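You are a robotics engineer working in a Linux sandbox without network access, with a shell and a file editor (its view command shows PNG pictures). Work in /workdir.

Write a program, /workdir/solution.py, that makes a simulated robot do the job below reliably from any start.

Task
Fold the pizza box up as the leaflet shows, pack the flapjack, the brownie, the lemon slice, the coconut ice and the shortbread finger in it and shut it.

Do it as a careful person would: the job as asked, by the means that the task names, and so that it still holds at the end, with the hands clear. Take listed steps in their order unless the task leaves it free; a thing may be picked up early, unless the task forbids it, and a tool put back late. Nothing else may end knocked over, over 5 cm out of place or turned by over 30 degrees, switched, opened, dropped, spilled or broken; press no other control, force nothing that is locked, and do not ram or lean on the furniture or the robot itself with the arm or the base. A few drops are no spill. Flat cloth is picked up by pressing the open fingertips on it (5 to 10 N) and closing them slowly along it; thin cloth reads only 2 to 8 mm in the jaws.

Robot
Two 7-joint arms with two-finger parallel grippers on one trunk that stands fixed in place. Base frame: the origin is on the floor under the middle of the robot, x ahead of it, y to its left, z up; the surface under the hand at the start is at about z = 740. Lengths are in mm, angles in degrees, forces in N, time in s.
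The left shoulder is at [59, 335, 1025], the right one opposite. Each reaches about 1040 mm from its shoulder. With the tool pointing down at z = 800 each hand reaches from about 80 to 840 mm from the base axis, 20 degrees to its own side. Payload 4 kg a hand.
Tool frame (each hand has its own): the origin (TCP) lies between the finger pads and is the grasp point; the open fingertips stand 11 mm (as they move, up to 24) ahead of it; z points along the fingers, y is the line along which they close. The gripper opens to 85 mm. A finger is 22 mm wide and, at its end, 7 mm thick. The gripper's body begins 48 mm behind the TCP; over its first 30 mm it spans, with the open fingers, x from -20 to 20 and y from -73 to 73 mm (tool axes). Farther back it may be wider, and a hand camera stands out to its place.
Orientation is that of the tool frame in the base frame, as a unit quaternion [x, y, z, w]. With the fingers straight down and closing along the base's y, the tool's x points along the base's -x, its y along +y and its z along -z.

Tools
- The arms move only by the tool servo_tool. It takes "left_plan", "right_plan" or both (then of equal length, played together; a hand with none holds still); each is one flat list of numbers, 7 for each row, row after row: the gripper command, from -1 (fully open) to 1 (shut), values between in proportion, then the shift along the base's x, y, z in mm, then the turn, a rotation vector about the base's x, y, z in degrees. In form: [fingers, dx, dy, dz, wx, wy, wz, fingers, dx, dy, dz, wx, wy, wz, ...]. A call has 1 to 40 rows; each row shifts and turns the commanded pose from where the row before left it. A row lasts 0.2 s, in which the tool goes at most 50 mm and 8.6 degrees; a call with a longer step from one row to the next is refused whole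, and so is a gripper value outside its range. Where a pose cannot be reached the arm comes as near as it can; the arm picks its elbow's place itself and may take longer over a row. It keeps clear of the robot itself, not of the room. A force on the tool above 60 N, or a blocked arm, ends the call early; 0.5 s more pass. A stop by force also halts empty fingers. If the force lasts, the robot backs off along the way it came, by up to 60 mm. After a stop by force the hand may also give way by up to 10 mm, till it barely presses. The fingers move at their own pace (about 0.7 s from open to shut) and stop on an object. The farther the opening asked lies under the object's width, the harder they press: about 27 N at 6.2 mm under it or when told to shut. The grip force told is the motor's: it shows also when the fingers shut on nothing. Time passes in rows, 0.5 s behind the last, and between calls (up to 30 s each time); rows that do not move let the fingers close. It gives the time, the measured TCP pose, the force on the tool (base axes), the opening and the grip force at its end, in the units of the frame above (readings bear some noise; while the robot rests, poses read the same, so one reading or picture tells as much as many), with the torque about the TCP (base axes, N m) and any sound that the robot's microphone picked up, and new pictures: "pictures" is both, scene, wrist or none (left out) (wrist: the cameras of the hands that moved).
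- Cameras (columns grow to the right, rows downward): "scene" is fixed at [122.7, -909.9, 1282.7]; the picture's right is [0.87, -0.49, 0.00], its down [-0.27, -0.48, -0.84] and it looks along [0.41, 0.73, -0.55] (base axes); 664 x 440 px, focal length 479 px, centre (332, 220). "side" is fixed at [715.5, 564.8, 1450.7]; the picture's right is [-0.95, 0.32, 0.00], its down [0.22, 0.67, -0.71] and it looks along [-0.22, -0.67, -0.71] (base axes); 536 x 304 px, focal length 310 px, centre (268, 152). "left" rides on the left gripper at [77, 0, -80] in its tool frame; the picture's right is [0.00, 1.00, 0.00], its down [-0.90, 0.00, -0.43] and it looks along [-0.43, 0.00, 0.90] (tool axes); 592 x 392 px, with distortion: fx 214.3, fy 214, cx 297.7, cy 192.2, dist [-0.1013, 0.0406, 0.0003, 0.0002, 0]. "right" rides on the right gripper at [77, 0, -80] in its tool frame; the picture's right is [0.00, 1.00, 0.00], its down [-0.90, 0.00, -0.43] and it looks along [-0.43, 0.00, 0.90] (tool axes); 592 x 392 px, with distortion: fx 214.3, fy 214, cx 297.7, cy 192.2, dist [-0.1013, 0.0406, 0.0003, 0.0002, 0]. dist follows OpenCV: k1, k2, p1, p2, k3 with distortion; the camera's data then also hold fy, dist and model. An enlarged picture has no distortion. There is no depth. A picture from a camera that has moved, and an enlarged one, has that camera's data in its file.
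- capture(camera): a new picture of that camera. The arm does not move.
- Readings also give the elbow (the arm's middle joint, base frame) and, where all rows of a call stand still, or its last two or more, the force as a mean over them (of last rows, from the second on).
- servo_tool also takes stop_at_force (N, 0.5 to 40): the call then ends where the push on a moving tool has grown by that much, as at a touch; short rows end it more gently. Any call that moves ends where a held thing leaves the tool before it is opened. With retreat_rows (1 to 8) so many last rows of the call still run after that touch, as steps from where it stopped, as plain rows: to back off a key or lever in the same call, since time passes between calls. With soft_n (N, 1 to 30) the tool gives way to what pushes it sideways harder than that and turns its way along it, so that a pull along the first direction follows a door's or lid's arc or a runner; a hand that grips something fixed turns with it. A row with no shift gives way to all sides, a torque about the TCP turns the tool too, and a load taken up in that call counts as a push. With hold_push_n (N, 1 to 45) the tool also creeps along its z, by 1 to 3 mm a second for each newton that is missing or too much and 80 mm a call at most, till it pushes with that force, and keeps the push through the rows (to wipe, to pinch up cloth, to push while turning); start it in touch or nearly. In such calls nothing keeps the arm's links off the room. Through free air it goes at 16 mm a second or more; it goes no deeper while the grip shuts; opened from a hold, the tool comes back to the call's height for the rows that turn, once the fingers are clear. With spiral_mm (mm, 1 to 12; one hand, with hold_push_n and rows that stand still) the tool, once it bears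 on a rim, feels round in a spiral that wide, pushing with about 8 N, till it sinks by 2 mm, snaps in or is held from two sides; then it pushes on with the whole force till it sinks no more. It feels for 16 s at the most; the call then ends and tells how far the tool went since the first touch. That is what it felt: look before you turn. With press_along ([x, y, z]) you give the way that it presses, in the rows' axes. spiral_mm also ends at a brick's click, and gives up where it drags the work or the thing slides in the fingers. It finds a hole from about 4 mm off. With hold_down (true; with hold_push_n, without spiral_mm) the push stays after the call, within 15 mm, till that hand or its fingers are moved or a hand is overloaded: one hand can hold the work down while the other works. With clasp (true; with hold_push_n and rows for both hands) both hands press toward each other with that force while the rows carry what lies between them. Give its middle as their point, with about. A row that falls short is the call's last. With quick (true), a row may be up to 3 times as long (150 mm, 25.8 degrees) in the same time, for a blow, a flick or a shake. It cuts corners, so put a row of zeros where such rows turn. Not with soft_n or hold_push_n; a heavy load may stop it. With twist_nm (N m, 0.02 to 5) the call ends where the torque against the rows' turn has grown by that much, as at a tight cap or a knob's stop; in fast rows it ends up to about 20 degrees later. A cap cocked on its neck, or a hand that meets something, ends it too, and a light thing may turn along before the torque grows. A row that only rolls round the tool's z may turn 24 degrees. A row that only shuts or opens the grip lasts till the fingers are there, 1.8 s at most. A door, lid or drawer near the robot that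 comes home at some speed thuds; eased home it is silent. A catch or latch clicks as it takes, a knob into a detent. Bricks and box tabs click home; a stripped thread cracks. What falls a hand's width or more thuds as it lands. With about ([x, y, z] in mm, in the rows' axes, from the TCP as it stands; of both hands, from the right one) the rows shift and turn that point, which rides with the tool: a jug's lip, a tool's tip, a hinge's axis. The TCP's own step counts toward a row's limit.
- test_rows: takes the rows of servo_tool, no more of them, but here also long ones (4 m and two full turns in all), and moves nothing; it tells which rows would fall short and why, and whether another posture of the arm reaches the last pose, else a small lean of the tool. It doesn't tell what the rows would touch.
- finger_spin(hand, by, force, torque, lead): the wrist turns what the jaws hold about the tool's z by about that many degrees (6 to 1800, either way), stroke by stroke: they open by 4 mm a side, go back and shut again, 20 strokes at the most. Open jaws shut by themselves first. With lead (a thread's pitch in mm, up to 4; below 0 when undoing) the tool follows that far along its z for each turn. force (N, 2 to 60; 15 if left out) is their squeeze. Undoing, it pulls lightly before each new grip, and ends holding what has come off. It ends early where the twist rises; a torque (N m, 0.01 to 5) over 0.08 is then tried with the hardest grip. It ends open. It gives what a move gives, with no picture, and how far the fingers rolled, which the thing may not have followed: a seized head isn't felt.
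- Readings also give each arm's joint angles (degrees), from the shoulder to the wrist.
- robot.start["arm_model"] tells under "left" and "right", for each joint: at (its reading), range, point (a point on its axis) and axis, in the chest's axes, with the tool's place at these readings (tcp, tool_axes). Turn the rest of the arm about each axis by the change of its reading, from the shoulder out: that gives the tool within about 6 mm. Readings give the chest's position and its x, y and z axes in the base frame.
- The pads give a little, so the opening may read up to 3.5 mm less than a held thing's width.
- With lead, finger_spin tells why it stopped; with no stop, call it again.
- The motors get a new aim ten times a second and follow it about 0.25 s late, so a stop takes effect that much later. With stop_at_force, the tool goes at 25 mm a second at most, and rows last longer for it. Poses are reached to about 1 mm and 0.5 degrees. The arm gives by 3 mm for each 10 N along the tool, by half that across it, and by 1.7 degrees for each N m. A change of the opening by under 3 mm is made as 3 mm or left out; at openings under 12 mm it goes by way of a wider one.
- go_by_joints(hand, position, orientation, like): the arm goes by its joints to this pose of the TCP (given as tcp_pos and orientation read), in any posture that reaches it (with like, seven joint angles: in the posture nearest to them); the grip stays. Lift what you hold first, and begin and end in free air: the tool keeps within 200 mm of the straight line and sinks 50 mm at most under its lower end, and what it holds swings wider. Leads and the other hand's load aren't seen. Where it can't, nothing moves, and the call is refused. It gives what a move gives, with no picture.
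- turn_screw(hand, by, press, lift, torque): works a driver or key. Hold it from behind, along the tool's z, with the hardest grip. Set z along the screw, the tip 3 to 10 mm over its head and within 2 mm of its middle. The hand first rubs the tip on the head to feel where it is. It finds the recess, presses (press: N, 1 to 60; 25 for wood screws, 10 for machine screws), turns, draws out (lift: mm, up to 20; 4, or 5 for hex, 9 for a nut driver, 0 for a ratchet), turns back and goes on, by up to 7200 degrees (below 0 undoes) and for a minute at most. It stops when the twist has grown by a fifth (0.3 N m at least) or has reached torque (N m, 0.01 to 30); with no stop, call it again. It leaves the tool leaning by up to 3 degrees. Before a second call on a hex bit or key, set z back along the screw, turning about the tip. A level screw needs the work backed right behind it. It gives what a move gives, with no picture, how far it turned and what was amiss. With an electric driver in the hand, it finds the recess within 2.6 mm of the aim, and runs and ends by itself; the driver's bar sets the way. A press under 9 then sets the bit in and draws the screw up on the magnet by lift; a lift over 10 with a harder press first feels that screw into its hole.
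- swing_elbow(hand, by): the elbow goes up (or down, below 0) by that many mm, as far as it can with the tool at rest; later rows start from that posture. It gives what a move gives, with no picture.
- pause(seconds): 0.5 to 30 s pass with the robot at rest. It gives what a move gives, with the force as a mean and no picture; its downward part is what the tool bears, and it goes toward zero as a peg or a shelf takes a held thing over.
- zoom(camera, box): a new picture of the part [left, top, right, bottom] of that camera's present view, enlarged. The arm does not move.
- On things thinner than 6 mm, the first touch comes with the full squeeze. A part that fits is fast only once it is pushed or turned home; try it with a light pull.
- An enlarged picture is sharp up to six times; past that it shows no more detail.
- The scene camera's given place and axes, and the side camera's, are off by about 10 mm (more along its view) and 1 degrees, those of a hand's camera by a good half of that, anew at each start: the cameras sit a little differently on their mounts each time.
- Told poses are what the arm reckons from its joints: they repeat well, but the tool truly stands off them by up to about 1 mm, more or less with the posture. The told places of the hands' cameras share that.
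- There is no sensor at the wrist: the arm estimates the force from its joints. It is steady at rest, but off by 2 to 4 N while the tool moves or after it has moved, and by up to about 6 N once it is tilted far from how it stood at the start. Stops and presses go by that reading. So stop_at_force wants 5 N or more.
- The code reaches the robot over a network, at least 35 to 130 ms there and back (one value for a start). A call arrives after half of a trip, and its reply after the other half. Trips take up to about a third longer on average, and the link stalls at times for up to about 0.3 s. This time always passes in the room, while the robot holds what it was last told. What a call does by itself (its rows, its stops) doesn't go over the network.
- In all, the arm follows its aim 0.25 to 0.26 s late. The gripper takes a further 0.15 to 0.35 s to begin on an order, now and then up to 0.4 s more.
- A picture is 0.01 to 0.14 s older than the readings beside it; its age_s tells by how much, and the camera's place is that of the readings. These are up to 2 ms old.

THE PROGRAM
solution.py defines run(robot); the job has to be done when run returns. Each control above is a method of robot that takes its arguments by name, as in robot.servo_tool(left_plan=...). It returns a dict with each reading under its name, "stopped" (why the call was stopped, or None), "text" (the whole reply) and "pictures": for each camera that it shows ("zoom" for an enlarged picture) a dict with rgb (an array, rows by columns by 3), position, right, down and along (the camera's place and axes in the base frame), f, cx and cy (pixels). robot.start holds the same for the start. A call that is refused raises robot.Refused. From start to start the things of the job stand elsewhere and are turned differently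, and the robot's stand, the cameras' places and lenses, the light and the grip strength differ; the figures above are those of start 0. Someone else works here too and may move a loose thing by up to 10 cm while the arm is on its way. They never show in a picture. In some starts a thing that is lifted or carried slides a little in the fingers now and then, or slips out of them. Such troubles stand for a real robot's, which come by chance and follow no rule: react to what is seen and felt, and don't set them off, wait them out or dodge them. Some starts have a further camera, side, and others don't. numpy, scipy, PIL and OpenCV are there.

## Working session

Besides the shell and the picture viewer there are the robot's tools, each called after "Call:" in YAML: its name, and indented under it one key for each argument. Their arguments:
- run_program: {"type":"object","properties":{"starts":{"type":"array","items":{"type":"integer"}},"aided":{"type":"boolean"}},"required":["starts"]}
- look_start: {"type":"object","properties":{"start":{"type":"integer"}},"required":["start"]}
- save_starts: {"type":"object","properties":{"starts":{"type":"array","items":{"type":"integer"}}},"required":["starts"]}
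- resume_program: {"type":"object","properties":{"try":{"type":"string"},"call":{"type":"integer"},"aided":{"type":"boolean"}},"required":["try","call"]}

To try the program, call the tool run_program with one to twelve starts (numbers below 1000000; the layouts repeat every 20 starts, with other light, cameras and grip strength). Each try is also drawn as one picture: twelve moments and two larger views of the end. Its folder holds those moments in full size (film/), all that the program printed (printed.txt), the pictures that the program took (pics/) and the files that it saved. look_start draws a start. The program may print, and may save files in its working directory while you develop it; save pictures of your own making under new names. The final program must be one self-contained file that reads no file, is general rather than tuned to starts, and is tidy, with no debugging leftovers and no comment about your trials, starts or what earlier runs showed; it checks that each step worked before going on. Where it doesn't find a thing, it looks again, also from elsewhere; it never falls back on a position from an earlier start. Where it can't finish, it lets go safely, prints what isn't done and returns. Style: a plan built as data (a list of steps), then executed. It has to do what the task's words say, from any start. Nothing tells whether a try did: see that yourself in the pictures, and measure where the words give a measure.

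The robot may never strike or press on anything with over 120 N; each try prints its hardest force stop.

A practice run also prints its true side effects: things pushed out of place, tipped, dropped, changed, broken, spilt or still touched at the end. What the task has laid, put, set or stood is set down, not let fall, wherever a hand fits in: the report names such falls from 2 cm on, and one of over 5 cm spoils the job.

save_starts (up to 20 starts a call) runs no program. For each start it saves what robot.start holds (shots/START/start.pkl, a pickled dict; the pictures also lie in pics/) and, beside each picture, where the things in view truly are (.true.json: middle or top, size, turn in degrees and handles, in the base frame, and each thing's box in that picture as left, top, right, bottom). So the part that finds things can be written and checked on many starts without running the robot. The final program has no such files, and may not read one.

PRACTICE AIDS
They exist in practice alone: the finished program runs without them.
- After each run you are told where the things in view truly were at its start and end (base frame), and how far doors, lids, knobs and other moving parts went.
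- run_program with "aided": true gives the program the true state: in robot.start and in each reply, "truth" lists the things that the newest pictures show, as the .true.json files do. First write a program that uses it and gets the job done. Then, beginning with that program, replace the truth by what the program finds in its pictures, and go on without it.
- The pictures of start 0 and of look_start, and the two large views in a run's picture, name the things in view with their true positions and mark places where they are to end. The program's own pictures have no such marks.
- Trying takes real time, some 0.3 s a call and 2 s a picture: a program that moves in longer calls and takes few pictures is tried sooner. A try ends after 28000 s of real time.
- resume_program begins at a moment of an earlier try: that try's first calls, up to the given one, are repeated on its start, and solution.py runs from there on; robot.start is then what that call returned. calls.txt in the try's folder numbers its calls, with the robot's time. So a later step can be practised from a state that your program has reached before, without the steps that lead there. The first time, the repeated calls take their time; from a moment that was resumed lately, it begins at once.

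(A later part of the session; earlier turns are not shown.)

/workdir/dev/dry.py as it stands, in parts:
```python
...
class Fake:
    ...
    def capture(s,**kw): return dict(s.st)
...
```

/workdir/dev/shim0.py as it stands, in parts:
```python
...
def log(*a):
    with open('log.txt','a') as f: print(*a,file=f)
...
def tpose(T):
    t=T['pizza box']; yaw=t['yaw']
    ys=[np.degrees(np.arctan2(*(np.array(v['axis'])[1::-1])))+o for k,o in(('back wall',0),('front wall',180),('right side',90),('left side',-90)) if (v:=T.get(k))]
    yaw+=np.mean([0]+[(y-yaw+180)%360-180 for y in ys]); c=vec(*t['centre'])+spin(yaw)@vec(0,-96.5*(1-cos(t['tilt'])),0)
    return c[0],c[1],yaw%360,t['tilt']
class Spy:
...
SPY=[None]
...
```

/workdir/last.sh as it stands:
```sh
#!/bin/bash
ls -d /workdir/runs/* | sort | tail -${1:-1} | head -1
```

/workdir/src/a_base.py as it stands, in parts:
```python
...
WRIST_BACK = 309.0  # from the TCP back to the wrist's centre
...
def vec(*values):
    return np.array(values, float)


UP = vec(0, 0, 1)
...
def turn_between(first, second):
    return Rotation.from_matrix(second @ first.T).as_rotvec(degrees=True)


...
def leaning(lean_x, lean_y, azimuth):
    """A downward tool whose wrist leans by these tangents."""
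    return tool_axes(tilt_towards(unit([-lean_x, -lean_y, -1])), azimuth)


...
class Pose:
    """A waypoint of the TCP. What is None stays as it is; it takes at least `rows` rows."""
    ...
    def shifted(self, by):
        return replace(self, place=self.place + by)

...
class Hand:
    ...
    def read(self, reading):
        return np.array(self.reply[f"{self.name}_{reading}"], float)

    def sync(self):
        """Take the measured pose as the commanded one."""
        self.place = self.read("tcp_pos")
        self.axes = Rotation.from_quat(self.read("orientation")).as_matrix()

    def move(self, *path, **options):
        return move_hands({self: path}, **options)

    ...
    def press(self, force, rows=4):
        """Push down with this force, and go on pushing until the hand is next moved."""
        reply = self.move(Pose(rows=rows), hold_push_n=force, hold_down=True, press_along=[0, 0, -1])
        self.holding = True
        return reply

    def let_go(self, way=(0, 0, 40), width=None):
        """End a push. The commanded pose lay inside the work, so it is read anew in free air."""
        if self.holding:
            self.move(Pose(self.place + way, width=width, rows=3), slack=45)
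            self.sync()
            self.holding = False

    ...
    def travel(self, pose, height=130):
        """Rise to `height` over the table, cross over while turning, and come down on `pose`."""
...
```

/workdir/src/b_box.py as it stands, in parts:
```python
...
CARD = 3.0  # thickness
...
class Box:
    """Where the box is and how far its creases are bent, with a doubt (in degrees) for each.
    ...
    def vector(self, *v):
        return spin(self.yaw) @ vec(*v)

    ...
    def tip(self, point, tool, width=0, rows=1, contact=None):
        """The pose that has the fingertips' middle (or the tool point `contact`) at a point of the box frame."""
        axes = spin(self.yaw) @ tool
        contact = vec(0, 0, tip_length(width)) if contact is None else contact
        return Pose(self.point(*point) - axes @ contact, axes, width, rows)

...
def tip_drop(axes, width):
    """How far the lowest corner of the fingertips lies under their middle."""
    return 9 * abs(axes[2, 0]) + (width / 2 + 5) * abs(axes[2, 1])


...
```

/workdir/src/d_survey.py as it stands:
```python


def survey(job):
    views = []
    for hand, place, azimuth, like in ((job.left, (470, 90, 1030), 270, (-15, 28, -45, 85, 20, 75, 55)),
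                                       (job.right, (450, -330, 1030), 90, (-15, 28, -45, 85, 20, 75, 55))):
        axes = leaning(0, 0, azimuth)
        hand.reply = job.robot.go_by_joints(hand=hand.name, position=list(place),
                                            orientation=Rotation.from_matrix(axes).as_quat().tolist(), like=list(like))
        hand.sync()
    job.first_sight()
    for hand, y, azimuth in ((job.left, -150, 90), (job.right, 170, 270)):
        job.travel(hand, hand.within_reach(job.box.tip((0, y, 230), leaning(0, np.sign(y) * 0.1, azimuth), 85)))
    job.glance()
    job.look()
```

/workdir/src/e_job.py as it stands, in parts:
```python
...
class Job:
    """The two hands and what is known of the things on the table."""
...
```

```bash
cd /workdir && for s in 18 0; do cat runs/034_start$s/log.txt | cut -c1-170; done; cut -c1-150 runs/034_start4/log.txt
```

```text
find the blank, the cakes and the table's edge @0 t=0
   [8] box 403,-225/177.8/0 d=[0. 0. 0.]
   [12] box 403,-225/177.8/0 d=[0. 0. 0.]
bring the blank to the edge @12 t=26
   [15] box 403,-225/177.8/0 d=[0. 0. 0.]
   [21] box 346,-321/177.1/0 d=[29.  23.  -2.9]
   [22] reach right 249..249
   [24] box 328,-339/178.2/0 d=[11.   5.  -1.8]
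   [25] reach right 243..243
   [27] box 321,-344/178.9/0 d=[ 4.   0.  -1.1]
   [28] reach right 244..244
   [30] box 319,-344/178.9/0 d=[ 2.   0.  -1.1]
break the far creases @31 t=46
   [36] box 319,-344/178.9/0 d=[0. 0. 0.]
   [39] box 319,-344/178.9/0 d=[0. 0. 0.]
   [42] left hand out of reach, approached as far as the arm can: row 7 (row 7: the arm would meet the other
   [44] stop: stopped in row 3 (right hand): the held thing left the tool; the commanded pose is now the
end 46 66.3 real 69
find the blank, the cakes and the table's edge @0 t=0
   [8] box 543,-259/143.1/0 d=[0. 0. 0.]
   [12] box 543,-259/143.1/0 d=[0. 0. 0.]
bring the blank to the edge @12 t=22
   [15] box 543,-259/143.1/0 d=[0. 0. 0.]
   [21] box 532,-257/145.2/0 d=[ 55.    7.  -34.8]
   [24] box 522,-257/146.8/0 d=[ 45.    7.  -33.2]
   [27] box 515,-260/147.4/0 d=[ 38.    4.  -32.6]
   [30] box 514,-262/148.0/0 d=[ 37.   2. -32.]
   [31] right hand out of reach, approached as far as the arm can: row 5 (row 5: joint 7 at its end (1 is at
   [33] box 515,-260/150.1/0 d=[ 38.    4.  -29.9]
break the far creases @34 t=48
   [37] right hand out of reach, approached as far as the arm can: row 2 (row 2: joint 6, 7 at its end (1 is
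   [39] right hand out of reach, approached as far as the arm can: row 2 (row 2: joint 6, 7 at its end (1 is
   [39] off right 66/0 [ -37.   83. -118.   92.   81.  117.  175.] [ 0.7 -0.2  0.5]
end 39 53.9 real 60
find the blank, the cakes and the table's edge @0 t=0
   [5] off left 8/4 [ 38.  50. -41.  50.  28.  79.   9.] [-0.5 20.4  3.8]
   [6] off left 15/2 [ 40.  52. -40.  44.  29.  84.  10.] [-5.8 25.9  0.2]
   [9] box 472,-356/193.3/0 d=[0. 0. 0.]
   [10] off left 7/4 [ 41.  45. -28.  54.  12.  73. -73.] [-1.2 -0.3  0.1]
   [14] box 472,-356/193.3/0 d=[0. 0. 0.]
bring the blank to the edge @14 t=32
   [17] box 472,-356/193.3/0 d=[0. 0. 0.]
   [23] box 396,-327/188.7/0 d=[ 21.  -12.    8.7]
   [26] box 374,-317/186.3/0 d=[-1.  -2.   6.3]
   [29] box 371,-316/185.8/0 d=[-4.  -1.   5.8]
   [30] stop: stopped in row 1 (right hand): the held thing left the tool; the commanded pose is now the
   [32] box 370,-316/185.8/0 d=[-5.  -1.   5.8]
   [35] box 370,-315/185.8/0 d=[-5.   0.   5.8]
break the far creases @36 t=55
   [41] box 370,-315/185.8/0 d=[0. 0. 0.]
   [44] box 370,-315/185.8/0 d=[0. 0. 0.]
   [49] left hand out of reach, approached as far as the arm can: row 13 (row 13: the arm would meet the rob
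   [49] off left 18/0 [  89.   56.   -2.   87.   49.   33. -126.] [-1.2  0.7 -2. ]
   [50] off left 17/0 [ 41.  31. -27.  76.  10.  64. -73.] [-0.7  0.  -0.1]
   [52] box 397,-299/180.9/24 d=[26.9 16.3 -4.8] LS=23(18) LB=8(0) BW=9(-0) LW=21(16)
raise the right side @52 t=82
   [53] stop: stopped in row 2 (right hand): the held thing left the tool; the commanded pose is now the
   [58] box 382,-307/181.5/0 d=[-14.9  -8.3   0.6] LB=-0(8) BW=-0(9) LW=16(21)
   [61] box 382,-307/182.2/0 d=[0.  0.  0.7] RS=1(0) LS=17(23)
   [65] off left 6/0 [  78.   48.   -3.   92.   46.   28. -110.] [-8.3  0.3  1.1]
   [69] box 383,-307/181.8/0 d=[ 1.   0.  -0.5] RS=46(50)
set the right side upright @69 t=111
   [71] off left 9/1 [  75.   49.   -2.   92.   47.   25. -108.] [-8.2  6.9  9.9]
   [75] box 384,-307/182.2/0 d=[1.  0.  0.5] RS=86(88) RB=-11(0)
raise the left side @75 t=134
   [76] stop: stopped in row 3 (right hand): the held thing left the tool; the commanded pose is now the
   [81] box 384,-307/182.2/0 d=[0. 0. 0.] RF=-11(0)
   [84] box 384,-307/182.2/0 d=[0. 0. 0.]
   [92] box 383,-309/181.6/0 d=[-1.  -2.  -0.7] LS=48(50)
set the left side upright @92 t=169
   [94] off right 8/0 [-32.  60. -43.  84.  27.  76. 135.] [ 8.6 -5.1 10.2]
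   [98] box 383,-310/181.1/0 d=[ 0.  -1.  -0.5] LS=87(88) LF=-13(-0) LB=-13(-0)
fold the back ears in @98 t=198
   [106] box 383,-310/181.8/0 d=[0.  0.  0.7] RS=82(86) LS=83(87)
fold the front ears in @106 t=227
   [107] stop: stopped in row 3 (left hand): the held thing left the tool; the commanded pose is now the 
   [112] box 383,-310/181.8/0 d=[0. 0. 0.]
   [115] box 383,-310/181.8/0 d=[0. 0. 0.]
   [125] box 383,-310/181.8/0 d=[0. 0. 0.]
slide the front panels over the edge @125 t=270
   [127] stop: stopped in row 3 (right hand): the held thing left the tool; the commanded pose is now the
   [129] box 356,-313/181.1/0 d=[38.   2.   1.1]
   [132] box 337,-316/181.1/0 d=[19.  -1.   1.1]
   [135] box 324,-316/181.1/0 d=[ 6.  -1.   1.1]
   [138] box 319,-315/180.5/0 d=[1.  0.  0.5]
raise the front wall @139 t=284
   [144] box 318,-315/180.5/0 d=[-1.  0.  0.] FW=48(45) WT=28(35)
roll the inner wall down and lock it @144 t=298
   [148] stop: stopped in row 3 (left hand): the held thing left the tool; the commanded pose is now the 
   [152] stop: stopped in row 3 (left hand): the held thing left the tool; the commanded pose is now the 
   [162] heard: click, click
   [165] box 318,-315/180.5/0 d=[0. 0. 0.] WT=81(90) IW=98(90)
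slide the lid's wing over the edge @165 t=332
   [166] stop: stopped in row 2 (right hand): the held thing left the tool; the commanded pose is now the
   [171] box 318,-315/180.5/0 d=[0. 0. 0.]
   [174] box 318,-315/180.5/0 d=[0. 0. 0.]
   [177] stop: stopped in row 3 (left hand): the held thing left the tool; the commanded pose is now the 
   [180] box 315,-312/180.7/0 d=[ 5.  -7.   0.7]
   [183] box 313,-308/180.7/0 d=[ 3.  -3.   0.7]
   [186] box 313,-306/180.5/0 d=[ 3.  -1.   0.5]
press the back ears home @187 t=358
   [195] box 313,-307/180.7/0 d=[ 0.  -1.   0.2] RB=96(93) LB=97(93)
raise the back wall @195 t=389
   [200] box 313,-307/180.7/0 d=[0. 0. 0.]
fold the left wing @200 t=404
   [201] stop: stopped in row 2 (left hand): the held thing left the tool; the commanded pose is now the 
   [206] box 312,-306/180.7/0 d=[-1.  1.  0.] LID=-3(3)
   [209] box 312,-306/180.7/0 d=[0. 0. 0.] BW=22(25)
   [213] off right 10/1 [-52.  62. -42.  77.  36.  85.  94.] [ 2.3 -6.7 16.5]
   [217] box 313,-310/180.1/20 d=[ 1.  -4.2 -0.5] BW=20(22) LID=0(-3) LW=53(55)
fold the right wing @217 t=438
   [223] box 312,-312/180.7/20 d=[-1.1 -2.   0.6] RW=56(55)
raise the lid's flap @223 t=456
   [229] box 312,-312/180.7/20 d=[0. 0. 0.]
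fold the lid's flap over @229 t=469
   [235] box 312,-312/180.7/20 d=[0. 0. 0.]
slide the box back onto the table @235 t=494
   [236] stop: stopped in row 3 (left hand): the held thing left the tool; the commanded pose is now the 
   [241] box 311,-282/180.5/0 d=[-0.9 30.2 -0.2] LID=-1(0)
   [244] box 311,-282/180.5/0 d=[0. 0. 0.]
   [248] stop: stopped in row 3 (left hand): the held thing left the tool; the commanded pose is now the 
   [251] box 336,-266/178.7/0 d=[-49.  -31.   -1.3]
   [254] box 366,-247/176.4/0 d=[-19.  -12.   -3.6]
   [257] box 380,-237/176.9/0 d=[-5.  -2.  -3.1]
   [260] box 383,-236/178.3/0 d=[-2.  -1.  -1.7]
   [263] box 386,-234/179.6/0 d=[ 1.   1.  -0.4]
pack the flapjack @264 t=527
   [265] stop: stopped in row 2 (left hand): the held thing left the tool; the commanded pose is now the 
   [270] box 387,-231/180.1/0 d=[1.  3.  0.5]
   cake flapjack [ -57.6 -303.9    0. ] 83 grip 0.0
   [275] stop: stopped in row 5 (left hand): the held thing left the tool; the commanded pose is now the 
   cake flapjack [-35.9  42.1   3. ] 90 grip 0.0
pack the brownie @283 t=557
   cake brownie [ -20.4 -214.     0. ] -116 grip 0.0
   cake brownie [36.1 55.9  3. ] 180 grip 0.1
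pack the lemon slice @295 t=578
   cake lemon slice [-221.4 -223.6    0. ] -102 grip 0.0
   [300] stop: stopped in row 5 (left hand): the held thing left the tool; the commanded pose is now the 
   [301] stop: stopped in row 5 (left hand): the held thing left the tool; the commanded pose is now the 
   cake lemon slice [-37.1 -33.9   3. ] -90 grip 0.1
pack the coconut ice @308 t=599
   cake coconut ice [  10.2 -395.     0. ] 158 grip 0.0
   [313] stop: stopped in row 5 (left hand): the held thing left the tool; the commanded pose is now the 
   cake coconut ice [ 36.9 -51.1   3. ] 180 grip 0.1
pack the shortbread finger @321 t=620
   cake shortbread finger [  54.6 -208.1    0. ] 57 grip 0.1
   cake shortbread finger [36.  -1.1  3. ] 180 grip 0.0
shut the lid @331 t=637
   [334] box 387,-231/180.0/0 d=[ 0.   0.  -0.1]
   [341] left hand out of reach, approached as far as the arm can: row 10 (row 10: the arm would meet the oth
   [342] left hand out of reach, approached as far as the arm can: row 1 (row 1: the arm would meet the other
   [342] off left 10/0 [80. 41.  4. 59.  5. 74. 31.] [ 0.5 -1.8  0. ]
end 343 661.5 real 757
```

```bash
cd /workdir && cat > dev/x1.py <<'E'
def run(robot):
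    SPY[0]=s=Spy(robot); job=Job(s); h=job.right
    def box():
        s.capture(camera='left'); return vec(*tpose(s.T)[:3])
    b=box(); job.box=B=Box(*b)
    job.left.travel(B.tip((17,-150,250),leaning(0,-0.25,180),85))
    sg=1
    for w,F,step,d,tool in ((85,10,25,(50,0),(0,0,270)),(85,10,25,(0,50),(0,0,270)),(85,5,25,(50,0),(0,0,270)),(85,25,25,(50,0),(0,0,270)),(85,10,6,(50,0),(0,0,270)),(85,10,50,(50,0),(0,0,270)),(0,10,25,(50,0),(0,0,270)),(0,10,25,(0,50),(0,0,270)),(40,10,25,(50,0),(0,0,270)),(0,10,25,(50,0),(0.5,0,270)),(0,10,25,(50,0),(0,0.5,270)),(50,10,25,(50,0),(0.5,0,270)),(85,10,25,(50,0),(0.5,0,270))):
        R=leaning(*tool); out=[]
        B.x,B.y,B.yaw=box()
        h.travel(B.tip((0,30,CARD+2+tip_drop(R,w)),R,w),60); h.press(F)
        for sg in (-1,1):
            b0=box(); p0=h.read('tcp_pos'); h.sync()
            r=h.move(Pose(h.place+sg*B.vector(*d,0)),step=step,hold_push_n=F,hold_down=True,press_along=[0,0,-1])
            b1=box(); out.append(f"hand {np.linalg.norm(h.read('tcp_pos')-p0):.0f} box {np.linalg.norm((b1-b0)[:2]):.0f} F={h.read('ft_force')} z={h.read('tcp_pos')[2]:.0f}")
        log(w,F,step,d,tool,*out); h.let_go()
E
./mk.sh src/a_base.py src/b_box.py src/d_survey.py src/e_job.py src/f_fold.py src/g_pack.py src/h_plan.py dev/shim0.py dev/x1.py
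```

```text
(no output)
```

Call:
resume_program:
  try: "034_start0"
  call: 12
  aided: true

```text
start 0: the program ran to its end; ended at 120 s after 134 calls; force stops 0; side effects: none; picture: runs/035_start0/film.png
truly, at the start (base frame, mm): pizza box middle [543.0, -259.0, 741.0], turned 143.0 degrees; flapjack middle [649.0, 249.0, 749.0], turned 63.0 degrees; pizza box inside top [542.0, -260.0, 743.0], turned 143.0 degrees; brownie middle [488.0, 184.0, 750.0], turned 104.0 degrees; lemon slice middle [507.0, 18.0, 750.0], turned -170.0 degrees; coconut ice middle [630.0, 157.0, 750.0], turned -179.0 degrees; shortbread finger middle [676.0, 99.0, 748.0], turned 16.0 degrees; pizza box right side middle [450.0, -190.0, 741.0], turned to 0.0 degrees (shut 90.0, open 0.0); pizza box back wall middle [471.0, -356.0, 741.0], turned to -0.0 degrees (shut 90.0, open 0.0); pizza box right back ear middle [379.0, -287.0, 741.0], turned to 0.0 degrees (shut 90.0, open 0.0); pizza box front wall middle [615.0, -162.0, 741.0], turned to -0.0 degrees (shut 90.0, open 0.0); pizza box right front ear middle [523.0, -92.0, 741.0], turned to -0.0 degrees (shut 90.0, open 0.0); pizza box left side middle [636.0, -328.0, 741.0], turned to -0.0 degrees (shut 90.0, open 0.0); pizza box wall top middle [632.0, -140.0, 741.0], turned to -0.0 degrees (shut 90.0, open 0.0); pizza box left back ear middle [564.0, -424.0, 741.0], turned to 0.0 degrees (shut 90.0, open 0.0); pizza box inner wall middle [648.0, -118.0, 741.0], turned to 0.0 degrees (shut 90.0, open 0.0)
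truly, at the end (base frame, mm): pizza box middle [602.0, -282.0, 741.0], turned 150.0 degrees; flapjack middle [649.0, 249.0, 749.0], turned 63.0 degrees; pizza box inside top [601.0, -284.0, 743.0], turned 150.0 degrees; brownie middle [488.0, 184.0, 750.0], turned 104.0 degrees; lemon slice middle [507.0, 18.0, 750.0], turned -170.0 degrees; coconut ice middle [630.0, 157.0, 750.0], turned -179.0 degrees; shortbread finger middle [676.0, 99.0, 748.0], turned 16.0 degrees; pizza box back wall middle [542.0, -387.0, 741.0], turned to -0.0 degrees (shut 90.0, open 0.0); pizza box right side middle [501.0, -225.0, 742.0], turned to 0.1 degrees (shut 90.0, open 0.0); pizza box right back ear middle [442.0, -329.0, 742.0], turned to 0.2 degrees (shut 90.0, open 0.0); pizza box left side middle [702.0, -339.0, 742.0], turned to 0.1 degrees (shut 90.0, open 0.0); pizza box front wall middle [661.0, -177.0, 742.0], turned to 0.0 degrees (shut 90.0, open 0.0); pizza box left back ear middle [642.0, -444.0, 742.0], turned to 0.1 degrees (shut 90.0, open 0.0); pizza box right front ear middle [562.0, -119.0, 742.0], turned to 0.1 degrees (shut 90.0, open 0.0); pizza box wall top middle [675.0, -153.0, 742.0], turned to -0.0 degrees (shut 90.0, open 0.0); pizza box inner wall middle [688.0, -130.0, 742.0], turned to 0.0 degrees (shut 90.0, open 0.0)
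truly, parts that move: pizza box right side turns from 90 (shut) to 0 (open) degrees: 0 at the start, 0 to 0.1 on the way, 0.1 at the end; pizza box back wall turns from 90 (shut) to 0 (open) degrees: -0 at the start, -0 to -0 on the way, -0 at the end; pizza box right back ear turns from 90 (shut) to 0 (open) degrees: 0 at the start, 0 to 0.2 on the way, 0.2 at the end; pizza box front wall turns from 90 (shut) to 0 (open) degrees: -0 at the start, -0 to 0.1 on the way, 0 at the end; pizza box right front ear turns from 90 (shut) to 0 (open) degrees: -0 at the start, -0 to 0.1 on the way, 0.1 at the end; pizza box left side turns from 90 (shut) to 0 (open) degrees: -0 at the start, -0 to 0.1 on the way, 0.1 at the end; pizza box wall top turns from 90 (shut) to 0 (open) degrees: -0 at the start, -0 to -0 on the way, -0 at the end; pizza box left back ear turns from 90 (shut) to 0 (open) degrees: 0 at the start, 0 to 0.1 on the way, 0.1 at the end
```

```bash
cd /workdir && grep -v 'held thing' $(./last.sh)/log.txt | cut -c1-200
```

```text
   [2] left hand out of reach, approached as far as the arm can: row 3 (row 3: joint 4 at its end (1 is at 
   [2] reach left 745..778
   [2] off left 3/7 [ 32.  67. -39.   4.  24. 102.  -3.] [-0.4  0.6  0.4]
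   [3] left hand out of reach, approached as far as the arm can: row 1 (row 1: joint 4 at its end (1 is at 
   [3] reach left 778..778
   [3] off left 4/7 [ 31.  67. -39.   6.  23. 101.  -3.] [-0.6  2.9  2.8]
85 10 25 (50, 0) (0, 0, 270) hand 47 box 37 F=[-4.3  2.2  8.8] z=753 hand 43 box 29 F=[ 5.1 -2.3  9.1] z=753
85 10 25 (0, 50) (0, 0, 270) hand 49 box 41 F=[-1.9 -1.9  6.6] z=753 hand 43 box 38 F=[ 4.2  5.  10.3] z=752
85 5 25 (50, 0) (0, 0, 270) hand 48 box 29 F=[-3.7  3.7  3.8] z=753 hand 46 box 26 F=[ 4.2 -1.3  4. ] z=753
85 25 25 (50, 0) (0, 0, 270) hand 45 box 34 F=[-7.6  7.3 22.2] z=752 hand 34 box 23 F=[ 7.6 -6.6 19.2] z=752
85 10 6 (50, 0) (0, 0, 270) hand 48 box 38 F=[-1.9  4.3  8.1] z=753 hand 42 box 33 F=[ 4.7 -3.7  9.4] z=752
85 10 50 (50, 0) (0, 0, 270) hand 47 box 35 F=[-6.   4.7 10.5] z=753 hand 43 box 29 F=[3.3 0.3 8.8] z=753
0 10 25 (50, 0) (0, 0, 270) hand 47 box 36 F=[-5.7  2.6 10.6] z=766 hand 42 box 36 F=[ 4.5 -4.1  8. ] z=767
0 10 25 (0, 50) (0, 0, 270) hand 47 box 38 F=[-3.7 -2.1  9.6] z=767 hand 42 box 35 F=[2.  3.9 6.9] z=766
40 10 25 (50, 0) (0, 0, 270) hand 48 box 33 F=[-3.6  3.6  9.4] z=765 hand 44 box 28 F=[ 1.7 -2.4 10.1] z=765
0 10 25 (50, 0) (0.5, 0, 270) hand 48 box 40 F=[-4.6  4.9 10.5] z=765 hand 43 box 39 F=[ 5.  -1.9  8. ] z=765
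0 10 25 (50, 0) (0, 0.5, 270) hand 47 box 40 F=[-4.7  3.7 11.9] z=769 hand 42 box 34 F=[ 3.1 -0.5  6.5] z=769
50 10 25 (50, 0) (0.5, 0, 270) hand 51 box 34 F=[-1.9  0.4  2.1] z=761 hand 46 box 35 F=[3.3 1.2 3.4] z=756
85 10 25 (50, 0) (0.5, 0, 270) hand 48 box 48 F=[-2.7  4.  10.2] z=765 hand 44 box 28 F=[ 4.7 -0.8  5.4] z=761
```

```bash
cd /workdir && sed -n 36,44p runs/034_start18/calls.txt; cat > dev/x2.py <<'E'
def run(robot):
    SPY[0]=s=Spy(robot); job=Job(s); h=job.left; B=Box(319,-344,180); seen=set()
    for y in (-55,-85,-140):
      for az in (170,):
        for ly in (0.2,0,-0.3,-0.6,-0.9):
            out=[]
            for lx in (0.1,0.2,0.3,0.4):
                q=B.tip((150,y,-20),leaning(lx,ly,az)); mid=q.shifted(UP*130)
                rows=[1,*(mid.place-h.place),*turn_between(h.axes,q.axes),1,*(q.place-mid.place),0,0,0]
                t=robot.test_rows(left_plan=[float(v) for v in rows])['text']
                w=q.place-WRIST_BACK*q.axes[:,2]
                k='other' if 'the other' in t else 'robot' if 'meet the rob' in t else 'joint' if 'its end' in t else 'ok'
                if k not in seen: seen.add(k); log(t[:400])
                out.append(f'{k}({w[0]:.0f},{w[1]:.0f})')
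            log(y,az,ly,*out)
E
./mk.sh src/a_base.py src/b_box.py src/d_survey.py src/e_job.py src/f_fold.py src/g_pack.py src/h_plan.py dev/shim0.py dev/x2.py
```

```text
36 52.4 s capture
37 54.5 s servo_tool
38 54.6 s capture
39 54.6 s capture
40 56.4 s servo_tool
41 58.4 s servo_tool
42 61.0 s servo_tool
43 62.2 s servo_tool
44 63.4 s servo_tool
```

Call:
resume_program:
  try: "034_start18"
  call: 41

```text
start 18: the program ran to its end; ended at 63 s after 60 calls; force stops 0; side effects: wj box left dust is still touched; wj box left back ear is still touched; picture: runs/036_start18/film.png
truly, at the start (base frame, mm): pizza box middle [403.0, -225.0, 741.0], turned 178.0 degrees; flapjack middle [342.0, 68.0, 749.0], turned -125.0 degrees; pizza box inside top [403.0, -226.0, 743.0], turned 178.0 degrees; brownie middle [510.0, 254.0, 750.0], turned -6.0 degrees; lemon slice middle [380.0, 163.0, 750.0], turned -110.0 degrees; coconut ice middle [308.0, 254.0, 750.0], turned -76.0 degrees; shortbread finger middle [484.0, 134.0, 748.0], turned 51.0 degrees; pizza box front wall middle [407.0, -104.0, 741.0], turned to -0.0 degrees (shut 90.0, open 0.0); pizza box wall top middle [408.0, -77.0, 741.0], turned to -0.0 degrees (shut 90.0, open 0.0); pizza box left front ear middle [523.0, -107.0, 741.0], turned to -0.0 degrees (shut 90.0, open 0.0); pizza box inner wall middle [410.0, -50.0, 741.0], turned to 0.0 degrees (shut 90.0, open 0.0); pizza box left side middle [518.0, -229.0, 741.0], turned to 0.0 degrees (shut 90.0, open 0.0); pizza box right front ear middle [292.0, -98.0, 741.0], turned to -0.0 degrees (shut 90.0, open 0.0); pizza box right side middle [287.0, -220.0, 741.0], turned to 0.0 degrees (shut 90.0, open 0.0); box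 leaflet middle [743.0, -140.0, 873.0], turned -96.0 degrees; pizza box back wall middle [398.0, -345.0, 741.0], turned to -0.0 degrees (shut 90.0, open 0.0)
truly, at the end (base frame, mm): pizza box middle [319.0, -344.0, 742.0], turned 179.0 degrees; flapjack middle [342.0, 68.0, 749.0], turned -125.0 degrees; pizza box inside top [319.0, -346.0, 743.0], turned 179.0 degrees; brownie middle [510.0, 254.0, 750.0], turned -6.0 degrees; lemon slice middle [380.0, 163.0, 750.0], turned -110.0 degrees; coconut ice middle [308.0, 254.0, 750.0], turned -76.0 degrees; shortbread finger middle [484.0, 134.0, 748.0], turned 51.0 degrees; pizza box left back ear middle [432.0, -467.0, 741.0], turned to -0.0 degrees (shut 90.0, open 0.0); pizza box left lid wing middle [420.0, -586.0, 741.0], turned to -0.0 degrees (shut 90.0, open 0.0); pizza box back wall middle [317.0, -465.0, 741.0], turned to -0.0 degrees (shut 90.0, open 0.0); pizza box lid middle [315.0, -580.0, 741.0], turned to 0.0 degrees (shut 90.0, open 0.0); pizza box left side middle [435.0, -346.0, 742.0], turned to 0.0 degrees (shut 90.0, open 0.0); pizza box lid flap middle [312.0, -691.0, 742.0], turned to 0.0 degrees (shut 90.0, open 0.0); pizza box right lid wing middle [209.0, -582.0, 742.0], turned to 0.0 degrees (shut 90.0, open 0.0); pizza box right back ear middle [201.0, -462.0, 742.0], turned to 0.1 degrees (shut 90.0, open 0.0); pizza box wall top middle [322.0, -196.0, 742.0], turned to -0.0 degrees (shut 90.0, open 0.0)
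truly, parts that move: pizza box front wall turns from 90 (shut) to 0 (open) degrees: -0 at the start, -0 to 0.1 on the way, 0 at the end; pizza box wall top turns from 90 (shut) to 0 (open) degrees: -0 at the start, -0 to -0 on the way, -0 at the end; pizza box left front ear turns from 90 (shut) to 0 (open) degrees: -0 at the start, -0 to -0 on the way, 0 at the end; pizza box inner wall turns from 90 (shut) to 0 (open) degrees: 0 at the start, 0 to 0 on the way, -0 at the end; pizza box left side turns from 90 (shut) to 0 (open) degrees: 0 at the start, 0 to 0.1 on the way, 0 at the end; pizza box right front ear turns from 90 (shut) to 0 (open) degrees: -0 at the start, -0 to 0.1 on the way, 0.1 at the end; pizza box right side turns from 90 (shut) to 0 (open) degrees: 0 at the start, 0 to 0.1 on the way, 0.1 at the end; pizza box back wall turns from 90 (shut) to 0 (open) degrees: -0 at the start, -0 to -0 on the way, -0 at the end
```

```bash
cd /workdir && cat $(./last.sh)/log.txt | cut -c1-420
```

```text
left hand would fall short: row 1, 2 (row 1: the arm would meet the other arm; short by 25.0 mm and 3.0 degrees; no clear posture reaches the last pose from here; it does with the tool turned by [-29.0, 5.0, -2.0] degrees about the base axes)
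-55 170 0.2 other(137,-354) other(105,-353) other(75,-352) other(47,-350)
-55 170 0 other(136,-289) other(104,-289) other(73,-289) other(45,-289)
left hand would fall short: row 2 (row 2: the arm would meet the robot's body; short by 5.0 mm and 0.0 degrees; no clear posture reaches the last pose from here; it does with the tool turned by [-15.0, 2.0, -2.0] degrees about the base axes)
-55 170 -0.3 robot(137,-194) robot(106,-195) other(77,-197) other(50,-200)
-55 170 -0.6 robot(141,-118) robot(113,-120) robot(86,-123) robot(61,-127)
-55 170 -0.9 robot(144,-67) robot(120,-69) robot(97,-72) robot(74,-75)
-85 170 0.2 other(137,-324) other(105,-323) other(75,-322) other(47,-320)
-85 170 0 other(136,-259) other(104,-259) other(73,-259) other(45,-259)
-85 170 -0.3 robot(137,-164) robot(106,-165) robot(77,-167) robot(50,-170)
-85 170 -0.6 robot(141,-88) robot(113,-90) robot(86,-93) robot(61,-97)
-85 170 -0.9 robot(144,-37) robot(120,-39) robot(97,-42) robot(74,-45)
-140 170 0.2 other(137,-269) other(105,-268) other(75,-267) other(47,-265)
-140 170 0 robot(136,-204) robot(104,-204) robot(73,-204) robot(45,-204)
-140 170 -0.3 robot(137,-109) robot(106,-110) robot(77,-112) robot(50,-115)
-140 170 -0.6 robot(141,-33) robot(113,-35) robot(86,-38) robot(61,-42)
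-140 170 -0.9 robot(144,18) robot(120,16) robot(97,13) robot(74,10)
```

View /workdir/runs/034_start4/film.png

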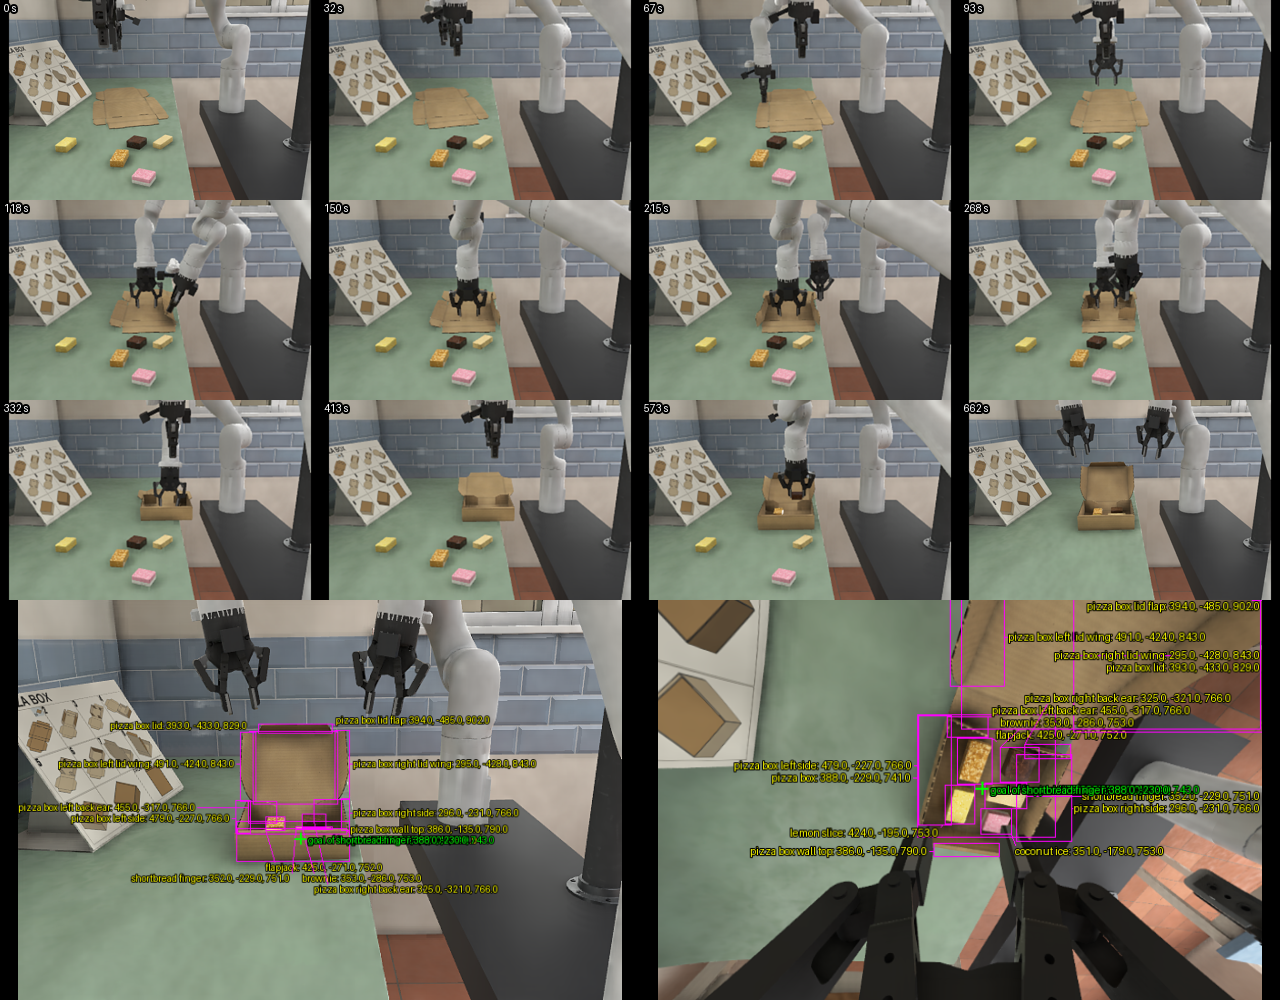

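```bash
cd /workdir && cat > dev/vl.py <<'E'
import pickle,numpy as np,cv2,sys
from PIL import Image
np.set_printoptions(precision=1, suppress=True, linewidth=200)
def project(p,X):
    d=np.asarray(X,float)-p['position']; z=d@p['along']; x=d@p['right']/z; y=d@p['down']/z
    if 'dist' in p:
        k1,k2,p1,p2,k3=p['dist']; r2=x*x+y*y; g=1+k1*r2+k2*r2*r2+k3*r2**3
        x,y=x*g+2*p1*x*y+p2*(r2+2*x*x),y*g+p1*(r2+2*y*y)+2*p2*x*y
    return np.stack([p['cx']+p['f']*x,p['cy']+p.get('fy',p['f'])*y],-1)
def sheet(ims,cols,name='m.png',labels=None):
    ims=[i.copy() for i in ims]
    for k,i in enumerate(ims):
        if labels: cv2.putText(i,str(labels[k]),(2,12),0,0.45,(255,255,0),1)
    while len(ims)%cols: ims.append(0*ims[0])
    Image.fromarray(np.vstack([np.hstack(ims[i:i+cols]) for i in range(0,len(ims),cols)])).save('/workdir/'+name)
E
python3 - <<'E'
exec(open('/workdir/dev/vl.py').read())
ims=[]
for s in (18,4,0):
    D=pickle.load(open(f'/workdir/runs/034_start{s}/data.pkl','rb'))
    for i in (0,1):
        p=D['pics'][i]['pic']
        X,Y=np.meshgrid(np.arange(900,-100,-2.5),np.arange(500,-900,-2.5),indexing='ij'); P=np.dstack([X,Y,0*X+740])
        u=project(p,P).astype(np.float32); im=cv2.remap(p['rgb'],u[...,0],u[...,1],cv2.INTER_LINEAR)
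        for x in range(0,900,100): cv2.line(im,(0,int((900-x)/2.5)),(560,int((900-x)/2.5)),(255,255,0),1); cv2.putText(im,str(x),(0,int((900-x)/2.5)),0,0.4,(255,255,0))
        ims.append(im)
sheet(ims,2)
E
```

```text
(no output)
```

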